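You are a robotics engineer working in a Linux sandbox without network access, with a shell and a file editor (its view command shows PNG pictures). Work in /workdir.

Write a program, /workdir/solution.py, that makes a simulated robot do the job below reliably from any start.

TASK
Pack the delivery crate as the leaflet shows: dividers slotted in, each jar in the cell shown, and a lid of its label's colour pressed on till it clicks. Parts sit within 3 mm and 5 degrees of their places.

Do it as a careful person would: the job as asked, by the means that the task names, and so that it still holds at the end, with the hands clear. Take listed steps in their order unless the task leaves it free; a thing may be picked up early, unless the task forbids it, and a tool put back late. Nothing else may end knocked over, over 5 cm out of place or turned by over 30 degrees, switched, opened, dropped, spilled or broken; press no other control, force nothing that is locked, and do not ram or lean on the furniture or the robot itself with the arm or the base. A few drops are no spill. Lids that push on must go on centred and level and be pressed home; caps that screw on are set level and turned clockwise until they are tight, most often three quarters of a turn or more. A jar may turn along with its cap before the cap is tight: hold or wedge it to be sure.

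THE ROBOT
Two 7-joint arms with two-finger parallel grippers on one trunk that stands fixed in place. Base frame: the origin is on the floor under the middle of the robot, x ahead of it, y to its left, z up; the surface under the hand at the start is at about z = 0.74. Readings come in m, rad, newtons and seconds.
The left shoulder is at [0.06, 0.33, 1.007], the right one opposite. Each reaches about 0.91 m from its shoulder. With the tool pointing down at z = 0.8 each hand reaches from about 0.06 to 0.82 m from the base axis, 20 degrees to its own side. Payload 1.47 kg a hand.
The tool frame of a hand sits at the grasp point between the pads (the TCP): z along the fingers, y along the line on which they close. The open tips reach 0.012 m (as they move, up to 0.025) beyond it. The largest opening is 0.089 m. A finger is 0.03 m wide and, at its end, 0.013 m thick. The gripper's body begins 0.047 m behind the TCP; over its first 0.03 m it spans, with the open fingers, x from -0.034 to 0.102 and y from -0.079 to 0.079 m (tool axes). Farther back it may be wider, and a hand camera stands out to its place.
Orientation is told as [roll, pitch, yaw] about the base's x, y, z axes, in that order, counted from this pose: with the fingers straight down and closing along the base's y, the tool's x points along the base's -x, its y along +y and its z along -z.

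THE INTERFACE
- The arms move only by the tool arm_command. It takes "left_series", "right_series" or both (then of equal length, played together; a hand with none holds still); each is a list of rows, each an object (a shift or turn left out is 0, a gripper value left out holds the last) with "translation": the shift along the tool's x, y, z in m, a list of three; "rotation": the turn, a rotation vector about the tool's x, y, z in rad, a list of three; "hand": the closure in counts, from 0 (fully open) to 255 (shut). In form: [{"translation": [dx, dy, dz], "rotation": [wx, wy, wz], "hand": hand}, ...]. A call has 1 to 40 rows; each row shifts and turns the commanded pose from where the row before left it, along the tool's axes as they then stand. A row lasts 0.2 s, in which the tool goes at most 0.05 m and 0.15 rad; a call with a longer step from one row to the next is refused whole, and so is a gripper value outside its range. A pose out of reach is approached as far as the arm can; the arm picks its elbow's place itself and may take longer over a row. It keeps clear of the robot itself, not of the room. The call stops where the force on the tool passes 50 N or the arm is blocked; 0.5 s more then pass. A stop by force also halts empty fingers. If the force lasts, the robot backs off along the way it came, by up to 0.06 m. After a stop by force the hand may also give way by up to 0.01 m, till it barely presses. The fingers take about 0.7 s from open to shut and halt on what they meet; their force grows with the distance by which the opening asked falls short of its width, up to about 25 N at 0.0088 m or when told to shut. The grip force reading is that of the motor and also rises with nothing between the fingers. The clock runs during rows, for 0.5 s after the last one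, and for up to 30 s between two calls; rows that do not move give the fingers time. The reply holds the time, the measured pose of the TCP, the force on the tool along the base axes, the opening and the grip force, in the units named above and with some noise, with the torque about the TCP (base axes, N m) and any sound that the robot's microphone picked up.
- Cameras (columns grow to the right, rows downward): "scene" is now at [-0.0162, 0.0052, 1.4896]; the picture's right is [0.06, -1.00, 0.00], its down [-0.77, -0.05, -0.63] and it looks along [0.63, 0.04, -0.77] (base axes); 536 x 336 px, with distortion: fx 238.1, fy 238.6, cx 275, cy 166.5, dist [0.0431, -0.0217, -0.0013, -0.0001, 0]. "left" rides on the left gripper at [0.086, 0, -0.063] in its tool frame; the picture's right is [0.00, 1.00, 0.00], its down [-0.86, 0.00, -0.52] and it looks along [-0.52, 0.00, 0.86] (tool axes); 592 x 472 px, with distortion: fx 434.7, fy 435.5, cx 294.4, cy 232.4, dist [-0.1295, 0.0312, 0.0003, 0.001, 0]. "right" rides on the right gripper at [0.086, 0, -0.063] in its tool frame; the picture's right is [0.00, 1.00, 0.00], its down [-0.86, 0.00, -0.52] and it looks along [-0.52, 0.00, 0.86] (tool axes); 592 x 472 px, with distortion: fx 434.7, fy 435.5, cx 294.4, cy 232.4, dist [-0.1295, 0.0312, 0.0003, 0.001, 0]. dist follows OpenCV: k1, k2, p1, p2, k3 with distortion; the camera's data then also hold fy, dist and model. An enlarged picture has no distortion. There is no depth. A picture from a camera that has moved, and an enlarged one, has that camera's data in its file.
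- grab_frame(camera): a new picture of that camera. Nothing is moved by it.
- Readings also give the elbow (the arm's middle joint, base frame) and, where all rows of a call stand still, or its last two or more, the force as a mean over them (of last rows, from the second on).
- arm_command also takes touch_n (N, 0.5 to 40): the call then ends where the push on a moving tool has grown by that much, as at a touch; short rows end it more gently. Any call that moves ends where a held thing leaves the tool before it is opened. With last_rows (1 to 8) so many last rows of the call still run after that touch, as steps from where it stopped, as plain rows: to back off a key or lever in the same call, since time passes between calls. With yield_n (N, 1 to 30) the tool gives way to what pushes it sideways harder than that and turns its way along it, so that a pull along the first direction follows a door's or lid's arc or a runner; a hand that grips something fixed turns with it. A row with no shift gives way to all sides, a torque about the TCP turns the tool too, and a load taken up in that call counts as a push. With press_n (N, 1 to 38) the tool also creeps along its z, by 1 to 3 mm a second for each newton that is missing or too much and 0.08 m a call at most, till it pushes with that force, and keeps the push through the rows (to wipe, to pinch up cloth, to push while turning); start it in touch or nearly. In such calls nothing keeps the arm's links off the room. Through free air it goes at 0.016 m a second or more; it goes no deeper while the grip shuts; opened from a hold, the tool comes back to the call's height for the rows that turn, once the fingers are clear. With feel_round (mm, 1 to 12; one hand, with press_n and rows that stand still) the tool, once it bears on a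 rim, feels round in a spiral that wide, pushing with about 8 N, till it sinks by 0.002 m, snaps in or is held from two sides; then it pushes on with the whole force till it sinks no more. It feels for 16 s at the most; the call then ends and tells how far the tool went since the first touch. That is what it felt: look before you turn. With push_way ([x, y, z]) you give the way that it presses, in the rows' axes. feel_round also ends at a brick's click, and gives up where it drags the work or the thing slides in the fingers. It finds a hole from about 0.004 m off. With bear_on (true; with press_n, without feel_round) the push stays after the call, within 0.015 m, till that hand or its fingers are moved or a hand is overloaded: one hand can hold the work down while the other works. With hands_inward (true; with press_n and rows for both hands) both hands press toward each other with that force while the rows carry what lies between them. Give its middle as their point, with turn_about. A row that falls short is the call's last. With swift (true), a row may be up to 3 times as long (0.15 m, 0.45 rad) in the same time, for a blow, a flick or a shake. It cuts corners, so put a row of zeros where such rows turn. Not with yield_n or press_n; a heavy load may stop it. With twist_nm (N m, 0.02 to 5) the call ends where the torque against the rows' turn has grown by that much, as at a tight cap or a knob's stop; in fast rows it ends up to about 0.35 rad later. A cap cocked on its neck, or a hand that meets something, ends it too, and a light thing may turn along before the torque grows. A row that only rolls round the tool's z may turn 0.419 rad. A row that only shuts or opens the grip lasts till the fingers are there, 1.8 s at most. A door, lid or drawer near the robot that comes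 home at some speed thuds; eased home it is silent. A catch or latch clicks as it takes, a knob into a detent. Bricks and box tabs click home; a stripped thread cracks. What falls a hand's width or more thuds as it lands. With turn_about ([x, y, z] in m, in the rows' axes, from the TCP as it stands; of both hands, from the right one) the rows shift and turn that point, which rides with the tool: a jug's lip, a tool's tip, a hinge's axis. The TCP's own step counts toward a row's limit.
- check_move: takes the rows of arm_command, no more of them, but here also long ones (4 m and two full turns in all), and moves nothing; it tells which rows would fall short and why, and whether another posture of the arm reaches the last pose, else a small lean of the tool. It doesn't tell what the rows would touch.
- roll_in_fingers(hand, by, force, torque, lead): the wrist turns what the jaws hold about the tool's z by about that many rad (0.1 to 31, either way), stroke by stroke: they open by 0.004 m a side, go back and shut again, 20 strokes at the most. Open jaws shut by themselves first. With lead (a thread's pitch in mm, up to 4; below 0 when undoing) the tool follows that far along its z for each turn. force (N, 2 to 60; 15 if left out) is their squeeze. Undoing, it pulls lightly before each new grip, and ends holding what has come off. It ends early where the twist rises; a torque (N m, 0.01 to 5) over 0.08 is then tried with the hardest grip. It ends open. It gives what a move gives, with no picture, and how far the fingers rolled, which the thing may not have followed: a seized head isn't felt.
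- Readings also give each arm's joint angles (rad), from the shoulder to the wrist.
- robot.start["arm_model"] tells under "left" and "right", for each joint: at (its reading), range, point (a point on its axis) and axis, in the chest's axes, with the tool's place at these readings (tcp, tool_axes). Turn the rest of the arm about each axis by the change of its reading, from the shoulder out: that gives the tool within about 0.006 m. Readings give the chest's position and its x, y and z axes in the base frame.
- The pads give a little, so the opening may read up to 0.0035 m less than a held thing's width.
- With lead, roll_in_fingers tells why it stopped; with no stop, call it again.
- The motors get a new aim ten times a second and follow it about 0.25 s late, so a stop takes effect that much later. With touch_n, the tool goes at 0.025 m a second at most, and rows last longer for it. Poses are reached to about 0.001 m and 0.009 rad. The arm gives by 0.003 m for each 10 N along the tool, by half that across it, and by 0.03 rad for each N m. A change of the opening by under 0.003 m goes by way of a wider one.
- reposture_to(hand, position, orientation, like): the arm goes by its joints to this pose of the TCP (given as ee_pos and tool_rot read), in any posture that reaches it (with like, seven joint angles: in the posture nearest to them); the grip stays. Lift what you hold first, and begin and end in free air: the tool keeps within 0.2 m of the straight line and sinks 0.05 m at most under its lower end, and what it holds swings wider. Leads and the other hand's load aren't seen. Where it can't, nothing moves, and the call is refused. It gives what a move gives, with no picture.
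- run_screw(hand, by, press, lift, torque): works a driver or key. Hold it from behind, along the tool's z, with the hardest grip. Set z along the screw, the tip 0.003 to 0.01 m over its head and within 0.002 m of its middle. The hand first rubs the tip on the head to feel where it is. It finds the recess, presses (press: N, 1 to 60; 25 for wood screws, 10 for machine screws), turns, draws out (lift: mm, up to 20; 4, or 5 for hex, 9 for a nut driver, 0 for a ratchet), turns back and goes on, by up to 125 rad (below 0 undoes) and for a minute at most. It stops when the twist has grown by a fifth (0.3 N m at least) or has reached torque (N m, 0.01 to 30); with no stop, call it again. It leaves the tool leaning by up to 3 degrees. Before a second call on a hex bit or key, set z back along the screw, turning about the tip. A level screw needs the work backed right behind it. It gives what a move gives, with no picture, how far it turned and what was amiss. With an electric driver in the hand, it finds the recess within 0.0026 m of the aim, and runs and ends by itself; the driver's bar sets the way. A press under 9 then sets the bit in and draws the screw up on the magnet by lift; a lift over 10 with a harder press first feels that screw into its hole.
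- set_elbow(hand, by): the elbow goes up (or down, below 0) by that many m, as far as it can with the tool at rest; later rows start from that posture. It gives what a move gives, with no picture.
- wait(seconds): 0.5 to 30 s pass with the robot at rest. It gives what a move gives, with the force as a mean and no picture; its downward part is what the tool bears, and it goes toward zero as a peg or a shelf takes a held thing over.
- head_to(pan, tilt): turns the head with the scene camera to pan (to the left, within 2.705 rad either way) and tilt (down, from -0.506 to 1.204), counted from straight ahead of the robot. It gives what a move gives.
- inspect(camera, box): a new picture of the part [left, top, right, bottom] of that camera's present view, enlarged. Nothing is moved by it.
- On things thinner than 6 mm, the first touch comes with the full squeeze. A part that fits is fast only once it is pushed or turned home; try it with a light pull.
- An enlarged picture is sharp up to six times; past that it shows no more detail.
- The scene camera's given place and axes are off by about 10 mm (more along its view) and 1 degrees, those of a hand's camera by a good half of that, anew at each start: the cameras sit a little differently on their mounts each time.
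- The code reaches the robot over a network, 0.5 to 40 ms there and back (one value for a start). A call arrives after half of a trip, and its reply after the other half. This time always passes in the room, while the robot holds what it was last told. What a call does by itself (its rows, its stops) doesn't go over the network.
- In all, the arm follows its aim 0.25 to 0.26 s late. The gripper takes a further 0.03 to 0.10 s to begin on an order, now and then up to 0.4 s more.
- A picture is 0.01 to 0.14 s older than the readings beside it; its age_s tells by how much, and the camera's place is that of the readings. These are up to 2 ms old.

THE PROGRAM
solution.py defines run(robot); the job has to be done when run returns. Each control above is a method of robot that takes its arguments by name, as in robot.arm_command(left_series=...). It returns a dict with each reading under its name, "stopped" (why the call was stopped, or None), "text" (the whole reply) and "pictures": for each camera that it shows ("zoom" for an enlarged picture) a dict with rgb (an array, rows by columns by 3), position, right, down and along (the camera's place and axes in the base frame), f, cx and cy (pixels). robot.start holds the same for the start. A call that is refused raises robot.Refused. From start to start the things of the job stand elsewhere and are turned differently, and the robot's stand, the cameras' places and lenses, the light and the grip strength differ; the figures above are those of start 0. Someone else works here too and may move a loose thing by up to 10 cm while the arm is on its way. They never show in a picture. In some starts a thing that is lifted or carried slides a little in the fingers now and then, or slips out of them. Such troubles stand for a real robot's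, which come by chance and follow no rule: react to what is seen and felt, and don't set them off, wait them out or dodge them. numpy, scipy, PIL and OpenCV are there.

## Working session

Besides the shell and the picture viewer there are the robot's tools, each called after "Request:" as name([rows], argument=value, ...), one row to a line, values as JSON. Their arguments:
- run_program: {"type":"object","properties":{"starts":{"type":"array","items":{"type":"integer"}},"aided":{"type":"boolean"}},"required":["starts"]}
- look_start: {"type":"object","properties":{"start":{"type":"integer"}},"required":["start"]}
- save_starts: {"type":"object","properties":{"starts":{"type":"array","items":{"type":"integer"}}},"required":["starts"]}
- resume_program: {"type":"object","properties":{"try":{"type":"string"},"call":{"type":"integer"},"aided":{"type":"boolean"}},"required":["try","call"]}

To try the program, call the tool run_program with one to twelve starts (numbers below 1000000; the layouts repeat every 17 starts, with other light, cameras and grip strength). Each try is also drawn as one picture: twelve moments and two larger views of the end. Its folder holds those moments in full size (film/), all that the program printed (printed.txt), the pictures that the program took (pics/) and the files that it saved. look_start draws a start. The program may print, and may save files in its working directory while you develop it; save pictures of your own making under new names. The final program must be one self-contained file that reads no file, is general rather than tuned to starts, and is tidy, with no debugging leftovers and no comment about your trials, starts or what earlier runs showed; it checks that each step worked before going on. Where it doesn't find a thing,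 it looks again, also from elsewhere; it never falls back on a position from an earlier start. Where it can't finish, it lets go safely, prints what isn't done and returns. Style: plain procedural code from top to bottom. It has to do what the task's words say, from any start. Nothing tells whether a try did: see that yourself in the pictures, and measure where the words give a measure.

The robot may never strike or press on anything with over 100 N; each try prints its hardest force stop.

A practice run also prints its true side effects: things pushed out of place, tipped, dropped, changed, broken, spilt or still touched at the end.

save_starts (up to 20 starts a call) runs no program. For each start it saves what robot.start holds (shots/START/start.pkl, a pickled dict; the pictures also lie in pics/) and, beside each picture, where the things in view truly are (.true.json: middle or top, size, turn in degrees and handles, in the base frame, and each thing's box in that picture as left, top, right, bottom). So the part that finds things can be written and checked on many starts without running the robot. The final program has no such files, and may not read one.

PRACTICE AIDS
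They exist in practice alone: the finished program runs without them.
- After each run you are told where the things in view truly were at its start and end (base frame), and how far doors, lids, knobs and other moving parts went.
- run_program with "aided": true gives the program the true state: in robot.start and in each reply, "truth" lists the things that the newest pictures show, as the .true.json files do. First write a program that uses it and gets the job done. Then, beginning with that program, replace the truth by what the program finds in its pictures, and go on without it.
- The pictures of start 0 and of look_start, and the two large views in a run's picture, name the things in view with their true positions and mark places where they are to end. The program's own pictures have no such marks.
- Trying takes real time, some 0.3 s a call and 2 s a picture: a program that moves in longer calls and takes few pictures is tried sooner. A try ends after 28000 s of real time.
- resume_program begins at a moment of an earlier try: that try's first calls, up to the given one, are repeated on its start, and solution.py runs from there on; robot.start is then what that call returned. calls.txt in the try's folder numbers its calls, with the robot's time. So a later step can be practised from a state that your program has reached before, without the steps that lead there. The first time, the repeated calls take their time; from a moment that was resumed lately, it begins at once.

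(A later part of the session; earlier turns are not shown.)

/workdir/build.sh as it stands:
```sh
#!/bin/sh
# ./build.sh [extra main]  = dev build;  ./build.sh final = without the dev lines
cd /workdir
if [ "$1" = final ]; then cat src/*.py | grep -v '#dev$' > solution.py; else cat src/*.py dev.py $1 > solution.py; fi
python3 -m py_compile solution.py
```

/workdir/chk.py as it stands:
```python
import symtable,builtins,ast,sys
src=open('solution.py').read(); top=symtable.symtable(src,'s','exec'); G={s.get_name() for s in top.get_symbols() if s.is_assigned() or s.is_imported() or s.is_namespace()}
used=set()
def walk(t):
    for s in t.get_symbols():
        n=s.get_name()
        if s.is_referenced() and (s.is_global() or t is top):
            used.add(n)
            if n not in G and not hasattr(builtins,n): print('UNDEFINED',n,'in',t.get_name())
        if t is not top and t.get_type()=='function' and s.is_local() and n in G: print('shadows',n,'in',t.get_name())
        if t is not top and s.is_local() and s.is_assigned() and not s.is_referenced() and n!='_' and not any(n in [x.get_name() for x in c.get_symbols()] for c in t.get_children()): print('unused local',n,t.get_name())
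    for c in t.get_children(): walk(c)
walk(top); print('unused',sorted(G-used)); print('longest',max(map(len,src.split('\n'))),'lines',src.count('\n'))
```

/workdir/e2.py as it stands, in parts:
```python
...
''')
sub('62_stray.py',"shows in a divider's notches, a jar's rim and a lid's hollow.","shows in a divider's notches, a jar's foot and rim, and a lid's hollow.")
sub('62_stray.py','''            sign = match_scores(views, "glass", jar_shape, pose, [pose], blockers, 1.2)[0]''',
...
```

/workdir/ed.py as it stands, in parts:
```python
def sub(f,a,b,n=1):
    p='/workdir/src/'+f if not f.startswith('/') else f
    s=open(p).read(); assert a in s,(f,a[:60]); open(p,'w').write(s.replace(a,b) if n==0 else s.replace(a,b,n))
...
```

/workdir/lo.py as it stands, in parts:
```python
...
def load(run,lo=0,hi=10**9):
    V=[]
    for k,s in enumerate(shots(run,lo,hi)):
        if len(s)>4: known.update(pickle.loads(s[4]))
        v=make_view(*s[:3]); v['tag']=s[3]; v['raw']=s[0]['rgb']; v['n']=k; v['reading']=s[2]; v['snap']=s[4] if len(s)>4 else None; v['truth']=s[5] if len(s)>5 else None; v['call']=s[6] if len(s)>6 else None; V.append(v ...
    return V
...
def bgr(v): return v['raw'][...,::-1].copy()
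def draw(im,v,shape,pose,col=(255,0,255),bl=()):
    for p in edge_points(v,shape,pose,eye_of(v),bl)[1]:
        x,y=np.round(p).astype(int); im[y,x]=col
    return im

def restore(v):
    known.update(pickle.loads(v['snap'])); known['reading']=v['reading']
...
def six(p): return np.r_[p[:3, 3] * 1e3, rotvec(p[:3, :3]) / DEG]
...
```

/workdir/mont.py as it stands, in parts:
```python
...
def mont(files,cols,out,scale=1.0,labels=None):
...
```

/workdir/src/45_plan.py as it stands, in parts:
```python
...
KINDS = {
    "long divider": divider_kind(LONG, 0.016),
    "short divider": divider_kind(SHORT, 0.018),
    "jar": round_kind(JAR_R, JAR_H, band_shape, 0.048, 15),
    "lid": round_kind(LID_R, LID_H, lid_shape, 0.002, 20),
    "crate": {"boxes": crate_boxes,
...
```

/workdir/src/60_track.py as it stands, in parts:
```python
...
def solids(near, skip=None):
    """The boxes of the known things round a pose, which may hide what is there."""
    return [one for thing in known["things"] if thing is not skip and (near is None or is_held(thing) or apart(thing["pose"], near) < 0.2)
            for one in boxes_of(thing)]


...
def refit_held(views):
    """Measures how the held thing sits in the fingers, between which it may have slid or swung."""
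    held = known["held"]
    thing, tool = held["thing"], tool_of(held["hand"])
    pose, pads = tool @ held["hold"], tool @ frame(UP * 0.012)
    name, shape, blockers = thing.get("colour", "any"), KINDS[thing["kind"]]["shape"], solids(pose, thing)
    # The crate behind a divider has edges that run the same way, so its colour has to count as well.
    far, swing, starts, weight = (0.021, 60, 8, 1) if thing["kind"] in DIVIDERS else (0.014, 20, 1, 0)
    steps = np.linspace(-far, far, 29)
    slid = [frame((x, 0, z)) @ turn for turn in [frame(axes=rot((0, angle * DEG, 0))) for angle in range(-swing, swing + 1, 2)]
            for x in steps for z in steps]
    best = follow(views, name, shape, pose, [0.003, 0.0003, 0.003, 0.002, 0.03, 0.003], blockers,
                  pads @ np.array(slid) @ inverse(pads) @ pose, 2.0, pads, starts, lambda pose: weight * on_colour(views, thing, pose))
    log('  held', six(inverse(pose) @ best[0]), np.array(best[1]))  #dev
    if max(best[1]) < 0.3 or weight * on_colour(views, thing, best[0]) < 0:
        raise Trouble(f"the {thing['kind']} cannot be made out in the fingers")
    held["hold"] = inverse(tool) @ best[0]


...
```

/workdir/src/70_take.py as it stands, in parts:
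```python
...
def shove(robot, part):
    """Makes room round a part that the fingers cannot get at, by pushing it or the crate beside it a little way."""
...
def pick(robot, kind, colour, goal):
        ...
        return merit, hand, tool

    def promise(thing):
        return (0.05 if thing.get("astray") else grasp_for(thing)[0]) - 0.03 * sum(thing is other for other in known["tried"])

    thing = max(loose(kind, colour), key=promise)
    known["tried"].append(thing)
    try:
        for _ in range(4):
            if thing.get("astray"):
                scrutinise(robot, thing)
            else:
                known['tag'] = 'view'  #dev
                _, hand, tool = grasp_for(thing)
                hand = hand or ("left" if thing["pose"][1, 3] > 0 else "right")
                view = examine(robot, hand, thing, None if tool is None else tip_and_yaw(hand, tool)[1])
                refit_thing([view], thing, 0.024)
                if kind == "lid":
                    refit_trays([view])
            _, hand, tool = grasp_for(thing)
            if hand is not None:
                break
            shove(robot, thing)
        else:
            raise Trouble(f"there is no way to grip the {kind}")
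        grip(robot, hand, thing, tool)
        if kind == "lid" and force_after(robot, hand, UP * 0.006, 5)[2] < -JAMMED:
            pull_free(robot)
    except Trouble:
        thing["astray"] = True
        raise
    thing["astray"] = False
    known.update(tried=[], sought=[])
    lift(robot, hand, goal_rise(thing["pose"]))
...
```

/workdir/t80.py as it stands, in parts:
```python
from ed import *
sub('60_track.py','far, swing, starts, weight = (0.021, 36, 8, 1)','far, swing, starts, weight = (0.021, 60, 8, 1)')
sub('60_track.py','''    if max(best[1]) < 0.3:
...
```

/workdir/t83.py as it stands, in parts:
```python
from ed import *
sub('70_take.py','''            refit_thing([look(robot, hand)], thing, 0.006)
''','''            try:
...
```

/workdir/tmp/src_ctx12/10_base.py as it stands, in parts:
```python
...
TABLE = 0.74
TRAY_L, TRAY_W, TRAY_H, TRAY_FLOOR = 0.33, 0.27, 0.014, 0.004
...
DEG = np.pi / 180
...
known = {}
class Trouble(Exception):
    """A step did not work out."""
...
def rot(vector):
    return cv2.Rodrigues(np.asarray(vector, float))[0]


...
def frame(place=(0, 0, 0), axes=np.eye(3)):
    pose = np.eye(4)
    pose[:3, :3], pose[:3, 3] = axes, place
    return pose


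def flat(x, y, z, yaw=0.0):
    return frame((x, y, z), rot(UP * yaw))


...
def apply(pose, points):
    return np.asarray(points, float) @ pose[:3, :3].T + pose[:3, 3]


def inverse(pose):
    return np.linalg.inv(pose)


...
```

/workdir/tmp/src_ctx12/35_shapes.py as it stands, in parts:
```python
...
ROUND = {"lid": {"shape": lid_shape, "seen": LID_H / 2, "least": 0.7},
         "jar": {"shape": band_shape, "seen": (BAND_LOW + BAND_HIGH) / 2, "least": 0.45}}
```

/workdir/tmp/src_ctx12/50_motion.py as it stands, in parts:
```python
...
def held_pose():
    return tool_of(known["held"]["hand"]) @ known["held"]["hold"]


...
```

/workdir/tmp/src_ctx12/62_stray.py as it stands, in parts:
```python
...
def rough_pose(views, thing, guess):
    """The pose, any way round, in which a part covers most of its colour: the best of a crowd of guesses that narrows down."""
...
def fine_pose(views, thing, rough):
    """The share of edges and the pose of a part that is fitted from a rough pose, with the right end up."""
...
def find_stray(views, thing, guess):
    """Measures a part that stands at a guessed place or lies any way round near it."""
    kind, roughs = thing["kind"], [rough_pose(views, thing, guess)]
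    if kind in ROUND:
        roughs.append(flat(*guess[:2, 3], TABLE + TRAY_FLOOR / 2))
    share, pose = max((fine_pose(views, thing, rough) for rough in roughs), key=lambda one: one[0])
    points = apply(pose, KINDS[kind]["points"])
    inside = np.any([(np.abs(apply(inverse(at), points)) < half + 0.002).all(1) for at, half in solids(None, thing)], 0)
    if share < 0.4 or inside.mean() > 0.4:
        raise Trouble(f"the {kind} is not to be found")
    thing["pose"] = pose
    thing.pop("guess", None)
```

```bash
cd /workdir && cp -r src tmp/src_ctx13 && cat > tmp/e1.py <<'EOF'
from ed import *
sub('60_track.py','''    steps = np.linspace(-far, far, 29)
    slid = [frame((x, 0, z)) @ turn for turn in [frame(axes=rot((0, angle * DEG, 0))) for angle in range(-swing, swing + 1, 2)]
            for x in steps for z in steps]
''','''    # A jar can slide a long way before its rim reaches the pads.
    across, down = (np.arange(-14, end + 1) * far / 14 for end in (14, 30 if thing["kind"] == "jar" else 14))
    slid = [frame((x, 0, z)) @ turn for turn in [frame(axes=rot((0, angle * DEG, 0))) for angle in range(-swing, swing + 1, 2)]
            for x in across for z in down]
''')
sub('62_stray.py','''    kind, roughs = thing["kind"], [rough_pose(views, thing, guess)]
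    if kind in ROUND:
        roughs.append(flat(*guess[:2, 3], TABLE + TRAY_FLOOR / 2))
    share, pose = max((fine_pose(views, thing, rough) for rough in roughs), key=lambda one: one[0])
    points = apply(pose, KINDS[kind]["points"])
    inside = np.any([(np.abs(apply(inverse(at), points)) < half + 0.002).all(1) for at, half in solids(None, thing)], 0)
    if share < 0.4 or inside.mean() > 0.4:
        raise Trouble(f"the {kind} is not to be found")
    thing["pose"] = pose
''','''    def is_free(pose):
        points = apply(pose, KINDS[kind]["points"])
        return np.any([(np.abs(apply(inverse(at), points)) < half + 0.002).all(1) for at, half in solids(None, thing)], 0).mean() < 0.4

    kind, roughs = thing["kind"], [rough_pose(views, thing, guess)]
    if kind in ROUND:
        roughs.append(flat(*guess[:2, 3], TABLE + TRAY_FLOOR / 2))
    fits = [(share, pose) for share, pose in (fine_pose(views, thing, rough) for rough in roughs) if share > 0.4 and is_free(pose)]
    if not fits:
        raise Trouble(f"the {kind} is not to be found")
    thing["pose"] = max(fits, key=lambda one: one[0])[1]
''')
sub('70_take.py','''        for _ in range(4):
            if thing.get("astray"):''','''        for shoves in range(5):
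            if thing.get("astray"):''')
sub('70_take.py','''            if hand is not None:
                break
            shove(robot, thing)
        else:
            raise Trouble(f"there is no way to grip the {kind}")
''','''            if hand is not None:
                break
            if shoves == 4:
                raise Trouble(f"there is no way to grip the {kind}")
            shove(robot, thing)
''')
EOF
PYTHONPATH=. python3 tmp/e1.py && ./build.sh && cat > tmp/t1.py <<'EOF'
exec(open("lo.py").read())
for lo,hi in ((199,200),(223,224),(247,248),(255,256),(265,266),(366,367),(720,721)):
    V=load('027_start1032',lo,hi); restore(V[-1]); t=time.time()
    print([ (v['call'],v['tag'],v['camera']) for v in V])
    try: refit_held(V)
    except Trouble as e: print(e)
    print('%.1f s'%(time.time()-t), six(held_pose()))
V=load('027_start1032',292,302); restore(V[-1]); print([(v['call'],v['tag']) for v in V])
th=[t for t in known['things'] if t.get('astray')][0]
find_stray(V,th,th.get('guess',th['pose'])); print(six(th['pose']))
EOF
python3 tmp/t1.py
```

```text
[(199, 'over', 'scene'), (200, 'over', 'left')]
  held [-0.18 -0.43 -0.44 -0.34 -0.35  0.  ] [0.94 0.96]
2.6 s [ 546.55 -159.35  849.67   -0.32   -0.12  -23.66]
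[(223, 'over', 'scene'), (224, 'over', 'left')]
   moved [ 0.91 -1.05 -1.44 -0.11 -0.12 -0.  ] [1.   0.93] [1.  0.1] -0.00
  held [-0.   -0.25 -4.53 -0.19 -0.2  -0.  ] [1.   0.93]
3.0 s [544.92 -89.75 845.06  -0.19  -0.47  -1.37]
[(247, 'over', 'scene'), (248, 'over', 'left')]
   moved [ -2.95   2.9  -23.72   1.37   1.3   -0.  ] [0.64 0.55] [0.52 0.34] 0.00
  held [ -1.65   1.67 -24.09   0.25   0.22  -0.  ] [0.64 0.55]
3.0 s [546.09 -18.36 825.23   0.1    0.07  -1.07]
[(255, 'over', 'scene'), (256, 'over', 'left')]
   moved [ -3.35   3.24 -23.58   1.22   1.15  -0.01] [0.66 0.55] [0.44 0.46] 0.00
  held [ -3.33   3.39 -23.77   1.19   1.16  -0.  ] [0.66 0.55]
2.9 s [546.73 -16.9  824.61   0.91   1.15  -0.95]
[(265, 'over', 'scene'), (266, 'over', 'left')]
   moved [ -3.5    3.6  -23.59   1.5    1.43   0.01] [0.7  0.55] [0.44 0.34] 0.00
  held [ -3.33   3.32 -23.57   1.14   1.11  -0.  ] [0.7  0.55]
2.0 s [546.35 -15.45 826.29   1.45   1.04  -0.95]
[(366, 'over', 'scene'), (367, 'over', 'left')]
  held [ 0.03 -0.61 -0.47 -0.11 -0.12 -0.  ] [0.94 0.94]
2.2 s [548.82 -18.61 848.17   0.01  -0.4   -0.86]
[(720, 'over', 'scene'), (721, 'over', 'left')]
  held [-0.37 -0.13 -0.07 -0.2  -0.2   0.  ] [0.72 0.89]
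1.8 s [479.67  51.79 849.14  -0.4   -0.25  -0.86]
[(292, 'stray'), (296, 'stray'), (298, 'stray'), (300, 'stray'), (302, 'stray')]
  stray jar [ 602.89  271.93  834.81 -135.9  -117.05    0.29] [1. 1. 1. 1. 1.] 0.19
  stray jar [602.   272.51 743.81   0.69   0.2   81.48] [1. 1. 1. 1. 1.] 0.88
  stray jar [503.1  331.49 743.44  -0.18  -0.58  -0.  ] [0.8  0.78 1.   1.   1.  ] 0.68
  stray jar [502.18 331.77 834.43 179.82   0.     0.91] [0.8  0.78 1.   1.   1.  ] 0.20
[503.1  331.49 743.44  -0.18  -0.58  -0.  ]
```

```bash
cd /workdir && cat > tmp/t1.py <<'EOF'
exec(open("lo.py").read())
V=load('027_start1032',247,248); restore(V[-1])
refit_held(V)
th=known['held']['thing']; p=held_pose()
ims=[draw(bgr(v),v,KINDS['jar']['shape'],p,bl=solids(p,th)) for v in V]
mont(ims,2,'tmp/a.png',1.5,['a','b'])
print(V[-1]['truth'])
EOF
python3 tmp/t1.py | cut -c1-600; cat src/35_shapes.py | sed -n 1,140p
```

```text
   moved [ -2.95   2.9  -23.72   1.37   1.3   -0.  ] [0.64 0.55] [0.52 0.34] 0.00
  held [ -1.65   1.67 -24.09   0.25   0.22  -0.  ] [0.64 0.55]
None
# ---------------------------------------------------------------- the parts' shapes

def crate_boxes(pose, shrink=0.0):
    """The four walls with their liners."""
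    a, b, boxes = CRATE_L / 2 - shrink, CRATE_W / 2 - shrink, []
    deep, top = WALL + LINER - 2 * shrink, (LINER_H - shrink if shrink else CRATE_H)
    for s in (-1, 1):
        boxes += [box(pose, (-a, s * b, 0), (a, s * (b - deep), top)), box(pose, (s * a, -b, 0), (s * (a - deep), b, top))]
    return boxes


def crate_shape(eye):
    """The rim's outer edge, the liners' inner edge and the sides of the slots."""
    bevel = 0.00025
    a, b, rim = CRATE_L / 2 - bevel, CRATE_W / 2 - bevel, CRATE_H - bevel
    c, d = CRATE_L / 2 - WALL - LINER + bevel, CRATE_W / 2 - WALL - LINER + bevel
    top, gap, low = LINER_H - bevel, SLOT / 2 + bevel, CRATE_FLOOR + 0.006
    edges = []
    for s in (-1, 1):
        edges += [line((-a, s * b, rim), (a, s * b, rim), (0, -s, 0)), line((s * a, -b, rim), (s * a, b, rim), (-s, 0, 0), 0.003)]
        edges += [line((k * PITCH + gap, s * d, top), ((k + 1) * PITCH - gap, s * d, top), (0, s, 0)) for k in range(-2, 2)]
        for t in (-1, 1):
            edges.append(line((s * c, t * gap, top), (s * c, t * d, top), (s, 0, 0), 0.003))
            if s * eye[0] < c - 0.03:
                edges.append(line((s * c, t * gap, low), (s * c, t * gap, top), (0, t, 0), 0.003))
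            if s * eye[1] < d - 0.03:
                edges += [line((k * PITCH + t * gap, s * d, low), (k * PITCH + t * gap, s * d, top), (t, 0, 0), 0.003)
                          for k in (-1, 0, 1)]
    edges = np.vstack(edges)
    return edges[~hidden(edges[:, :3], eye, crate_boxes(np.eye(4), 0.0006))]


def tray_shape(eye):
    """The straight parts of the rim's outer edge, but for those whose outer wall shows."""
    a, b, corner, edges = TRAY_L / 2, TRAY_W / 2, 0.02, []
    for s in (-1, 1):
        if s * eye[1] < b + 0.2 * eye[2]:
            edges.append(line((-a, s * b, TRAY_H), (a, s * b, TRAY_H), (0, -s, 0), trim=corner))
        if s * eye[0] < a + 0.2 * eye[2]:
            edges.append(line((s * a, -b, TRAY_H), (s * a, b, TRAY_H), (-s, 0, 0), trim=corner))
    return np.vstack(edges)


def rack_boxes(pose):
    """The rack's plate and its two rails, from the pose of the long divider in it."""
    near, far = -0.015, 3 * RACK_PITCH + 0.015
    rails = [box(pose, (s * RAIL_ASIDE - 0.005, near, 0), (s * RAIL_ASIDE + 0.005, far, RAIL_H)) for s in (-1, 1)]
    return rails + [box(pose, (-0.075, near, -RACK_FLOOR), (0.075, far, 0))]


def divider_pieces(length):
    """A divider as rectangles (x from, x to, z from, z to): the long one is notched from above, a short one from below."""
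    notches, (low, high) = ((-PITCH, 0, PITCH), (0, HIGH - NOTCH)) if length == LONG else ((0,), (NOTCH, HIGH))
    cuts = [-length / 2] + [x + s * SLOT / 2 for x in notches for s in (-1, 1)] + [length / 2]
    return [(a, b, low, high) if k % 2 else (a, b, 0, HIGH) for k, (a, b) in enumerate(zip(cuts, cuts[1:]))]


def divider_boxes(length, pose, shrink=0.0):
    return [box(pose, (a + shrink, -THICK / 2 + shrink, low + shrink), (b - shrink, THICK / 2 - shrink, high - shrink))
            for a, b, low, high in divider_pieces(length)]


def divider_shape(length):
    pieces, bevel = divider_pieces(length), 0.0001
    side, edges = THICK / 2 - bevel, []
    for k, (a, b, low, high) in enumerate(pieces):
        for s in (-1, 1):
            edges += [line((a, s * side, z), (b, s * side, z), (0, -s, way), 0.003)
                      for z, way in ((low + bevel, 1), (high - bevel, -1))]
        if k % 2 == 0:
            for x, way, near in ((a + bevel, 1, k - 1), (b - bevel, -1, k + 1)):
                bottom, top = (0, HIGH) if near in (-1, len(pieces)) else (HIGH - NOTCH, HIGH) if length == LONG else (0, NOTCH)
                edges += [line((x, s * side, bottom), (x, s * side, top), (way, -s, 0), 0.002) for s in (-1, 1)]
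                edges += [line((x, -side, z), (x, side, z), (way, 0, up), 0.0011)
                          for z, up in ((bevel, 1), (HIGH - bevel, -1)) if bottom <= z <= top]
    edges, solid = np.vstack(edges), divider_boxes(length, np.eye(4), 0.0003)
    return lambda eye: edges[~hidden(edges[:, :3], eye, solid)]


def arc(radius, z, start, stop, inward_r, inward_z, count):
    angles = np.linspace(start, stop, count)
    out = np.stack([np.cos(angles), np.sin(angles), 0 * angles], 1)
    return np.c_[radius * out + z * UP, np.cross(UP, out), inward_r * out + inward_z * UP]


def flanks(radius, low, high, facing, half):
    return [line(radius * heading(facing + s * half) + low * UP, radius * heading(facing + s * half) + high * UP,
                 -heading(facing + s * half), 0.002) for s in (-1, 1)]


def lid_shape(eye):
    """The outline of a lid, from whichever side; its upper edge is rounded off."""
    facing, half = np.arctan2(eye[1], eye[0]), np.arccos(min(1, LID_R / max(np.hypot(eye[0], eye[1]), 1e-6)))
    bevel, way = 0.0004, 1 if eye[2] > LID_H / 2 else -1
    near, far = [(LID_R - bevel, LID_H - bevel), (LID_R, 0)][::way]
    edges = [arc(*near, facing + half, facing + 2 * np.pi - half, -1, -way, int(70 - 22 * half))]
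    if half > 0.3:
        edges += [arc(*far, facing - half, facing + half, -1, way, int(22 * half))]
    return np.vstack(edges + (flanks(LID_R, 0.001, LID_H - 0.001, facing, half) if half > 1.0 else []))


def band_shape(eye):
    """The upper and lower edge of a jar's label."""
    facing, half = np.arctan2(eye[1], eye[0]), np.arccos(min(0.9, JAR_R / max(np.hypot(eye[0], eye[1]), 1e-6)))
    return np.vstack([arc(JAR_R, z, facing - 0.85 * half, facing + 0.85 * half, 0, way, 40) for z, way in ((BAND_LOW, 1), (BAND_HIGH, -1))])


def jar_shape(eye):
    """The edges of a jar's pale glass: at its label and on both sides of its rim."""
    label = band_shape(eye) * [1, 1, 1, 1, 1, 1, -1, -1, -1]
    return np.vstack([label] + [arc(RIM_R + s * 0.0011, RIM_Z, 0, 2 * np.pi, -s, 0, 48) for s in (-1, 1)])


def foot_shape(eye):
    """The outline of a jar's foot, which is wider than its neck."""
    facing, half = np.arctan2(eye[1], eye[0]), np.arccos(min(1, JAR_R / max(np.hypot(eye[0], eye[1]), 1e-6)))
    middle = facing if eye[2] > 0 else facing + np.pi
    return np.vstack(flanks(JAR_R, 0.002, 0.016, facing, half) + [arc(JAR_R, 0.0005, middle - 1.2, middle + 1.2, -1, 1, 30)])


def hollow_shape(_):
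    """The inner edge of a lid's skirt, which shows when the lid lies upside down."""
    return arc(LID_R - 0.0035, 0, 0, 2 * np.pi, 1, 0, 48)


def round_boxes(radius, high, pose):
    """A jar or lid as boxes that together come close to its round outline."""
    return [box(pose @ flat(0, 0, 0, k * np.pi / 4), (-radius, -0.414 * radius, 0), (radius, 0.414 * radius, high))
            for k in range(4)]


def leaflet_boxes(pose):
    return [box(pose, (-LEAFLET_W / 2, -0.006, 0), (LEAFLET_W / 2, 0, LEAFLET_H))]


# For the round parts: the shape of what is coloured on them, the height of its middle, and the least score of a find.
ROUND = {"lid": {"shape": lid_shape, "seen": LID_H / 2, "least": 0.7},
         "jar": {"shape": band_shape, "seen": (BAND_LOW + BAND_HIGH) / 2, "least": 0.45}}
```

View /workdir/tmp/a.png

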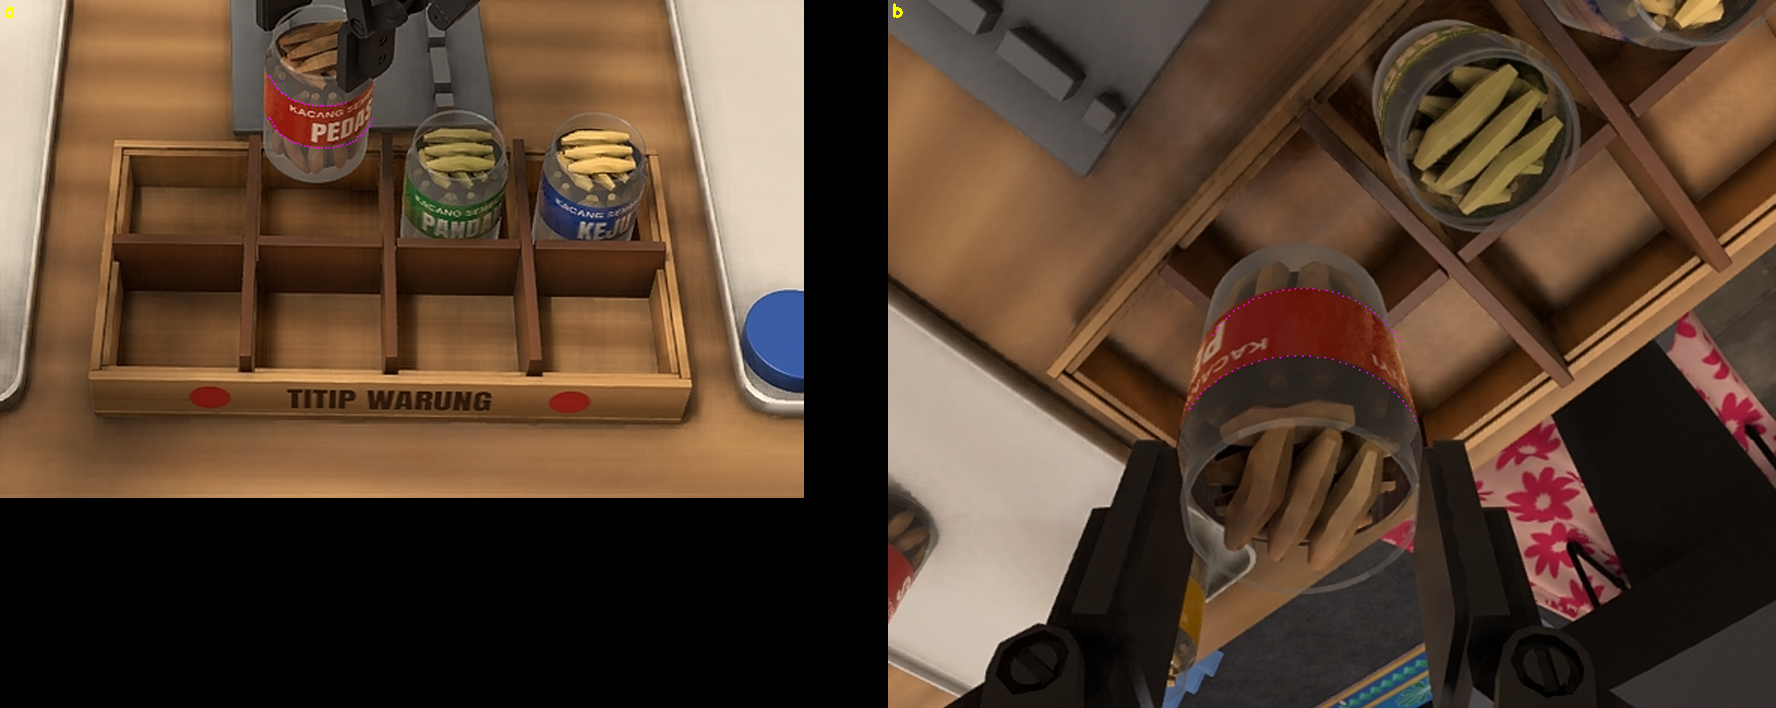

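```bash
cd /workdir && ./build.sh final && python3 chk.py | grep -E "UNDEF|^unused \["; wc solution.py; grep -n -E "#dev|log\(|open\(|pickle|truth|Spy|checkpoint|'tag'" solution.py; sed -n 1,160p solution.py
```

```text
unused ['rim_points', 'run']
  2214  14749 109648 solution.py
272:            levels = np.log(view["rgb"] + 0.006)
"""Pack the delivery crate as its leaflet shows: dividers, then row by row the jars and their lids."""
import functools
import itertools

import cv2
import numpy as np
from scipy import ndimage, optimize, spatial
from scipy.spatial.transform import Rotation

# Sizes in metres. Every part has its origin in the middle of its foot, x along its length and z up.
TABLE = 0.74
TRAY_L, TRAY_W, TRAY_H, TRAY_FLOOR = 0.33, 0.27, 0.014, 0.004
CRATE_L, CRATE_W, CRATE_H, CRATE_FLOOR = 0.292, 0.152, 0.038, 0.008
WALL, LINER, LINER_H, SLOT, PITCH = 0.005, 0.004, 0.036, 0.0076, 0.070
LONG, SHORT, THICK, HIGH, NOTCH = 0.280, 0.140, 0.006, 0.042, 0.0215
RACK_FLOOR, RACK_PITCH, RAIL_ASIDE, RAIL_H = 0.006, 0.036, 0.045, 0.014
JAR_R, JAR_H, BAND_LOW, BAND_HIGH = 0.026, 0.078, 0.0305, 0.0605
NECK_R, NECK_Z, RIM_R, RIM_Z = 0.0237, 0.064, 0.0226, 0.0762
LID_R, LID_H, LID_SEAT = 0.0275, 0.014, 0.068
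LEAFLET_W, LEAFLET_H, LEAFLET_LEAN = 0.42, 0.297, 0.51
PLAN_ASIDE, PLAN_UP, PLAN_PITCH = 0.101, 0.042, 0.032

RISE = 0.11  # at this height over the table a thing is clear of the tops of all others
ROOM = 0.008  # a hand that keeps this far from other things is well clear of them
ON_TABLE = [0.003, 0.003, 1e-5, 1e-5, 1e-5, 0.02]  # how freely a fit may shift and turn a thing that stands on the table
JAMMED = 1.5  # a lid that pulls the hand down with more newtons than this is not free
WIDE_OPEN = 0.089
MEETING = (0.52, 0.0, 0.95)  # where the hands pass a part to each other
CAMERA_AT, CAMERA_TIP = np.array([0.0862, 0.0, -0.063]), 0.5431  # a hand camera's place in its tool frame
ELBOW_UP = [-0.67, -0.59, 0.0, 2.34, 0.0, 1.4, -2.24]  # a parked arm's joints, far from their limits

CAMERAS = ("left", "right", "scene")
COLOURS = ("red", "yellow", "green", "blue")
WOOD = {"scene": (1.68, 1, 0.39), "left": (1.66, 1, 0.44), "right": (1.6, 1, 0.47)}  # the crate's colour without a cast
DIVIDERS = ("long divider", "short divider")
SIDE = {"left": 1.0, "right": -1.0}
SHOULDER = {hand: np.array([0.06, side * 0.33, 1.007]) for hand, side in SIDE.items()}
OTHER = {"left": "right", "right": "left"}
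DOWN = np.diag([-1.0, 1.0, -1.0])
UP = np.array([0.0, 0.0, 1.0])
DEG = np.pi / 180

# What the program knows: the last readings, the cameras' mounting errors and the things' poses.
known = {}


class Trouble(Exception):
    """A step did not work out."""


class Stuck(Trouble):
    """An arm could not follow its rows."""


# ---------------------------------------------------------------- poses

def rot(vector):
    return cv2.Rodrigues(np.asarray(vector, float))[0]


def rotvec(matrix):
    return Rotation.from_matrix(matrix).as_rotvec()


def frame(place=(0, 0, 0), axes=np.eye(3)):
    pose = np.eye(4)
    pose[:3, :3], pose[:3, 3] = axes, place
    return pose


def flat(x, y, z, yaw=0.0):
    return frame((x, y, z), rot(UP * yaw))


def nudge(six):
    return frame(six[:3], rot(six[3:6]))


def shifted(pose, by):
    return frame(by) @ pose


def apply(pose, points):
    return np.asarray(points, float) @ pose[:3, :3].T + pose[:3, 3]


def inverse(pose):
    return np.linalg.inv(pose)


def yaw_of(pose):
    return np.arctan2(pose[1, 0], pose[0, 0])


def tilt_of(pose):
    return np.arccos(np.clip(pose[2, 2], -1, 1))


def wrap(angle, period=2 * np.pi):
    return (angle + period / 2) % period - period / 2


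def heading(angle):
    return np.array([np.cos(angle), np.sin(angle), 0.0])


def unit(vectors):
    return vectors / np.maximum(np.linalg.norm(vectors, axis=-1, keepdims=True), 1e-12)


def upright(pose):
    return flat(*pose[:3, 3], yaw_of(pose))


def levelled(pose):
    """A pose without its tilt, if that is as small as errors of measurement are."""
    return upright(pose) if tilt_of(pose) < 6 * DEG else pose


def level_grid(low, high, cell, z):
    """The points of a level grid between two corners, by row and column."""
    return np.stack(np.meshgrid(np.arange(low[0], high[0], cell), np.arange(low[1], high[1], cell), [z]), -1)[:, :, 0]


def apart(a, b):
    """The level distance between two poses."""
    return np.linalg.norm(a[:2, 3] - b[:2, 3])


def count_near(pose, others):
    return sum(apart(pose, other) < 0.03 for other in others)


def box(pose, low, high):
    """A box between two corners given in a pose's axes, as its middle's pose and half sizes."""
    low, high = np.array(low, float), np.array(high, float)
    return pose @ frame((low + high) / 2), np.abs(high - low) / 2


def beam(a, b, half):
    """A square box from one point to another."""
    along = unit(b - a)
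    aside = unit(np.cross(along, (0.01, 0.02, 1)))
    return frame((a + b) / 2, np.c_[along, aside, np.cross(along, aside)]), np.array([np.linalg.norm(b - a) / 2 + half, half, half])


def points_in(boxes, step):
    """Points that fill the boxes to their corners."""
    grids = [np.meshgrid(*[np.linspace(-h, h, int(2 * h / step) + 2) for h in half]) for _, half in boxes]
    return np.vstack([apply(pose, np.reshape(grid, (3, -1)).T) for (pose, _), grid in zip(boxes, grids)])


# ---------------------------------------------------------------- pictures

def make_view(picture, camera, reading):
    """A picture with its camera's data and the hands' poses at that moment."""
    u, _, vt = np.linalg.svd(np.array([picture["right"], picture["down"], picture["along"]]).T)
    view = {"camera": camera, "pose": frame(picture["position"], u @ vt),
            "rgb": cv2.GaussianBlur(((picture["rgb"] / 255) ** 2 * known["balance"][camera]).astype(np.float32), (0, 0), 0.7),
            "focal": np.array([picture["f"], picture.get("fy", picture["f"])]),
```

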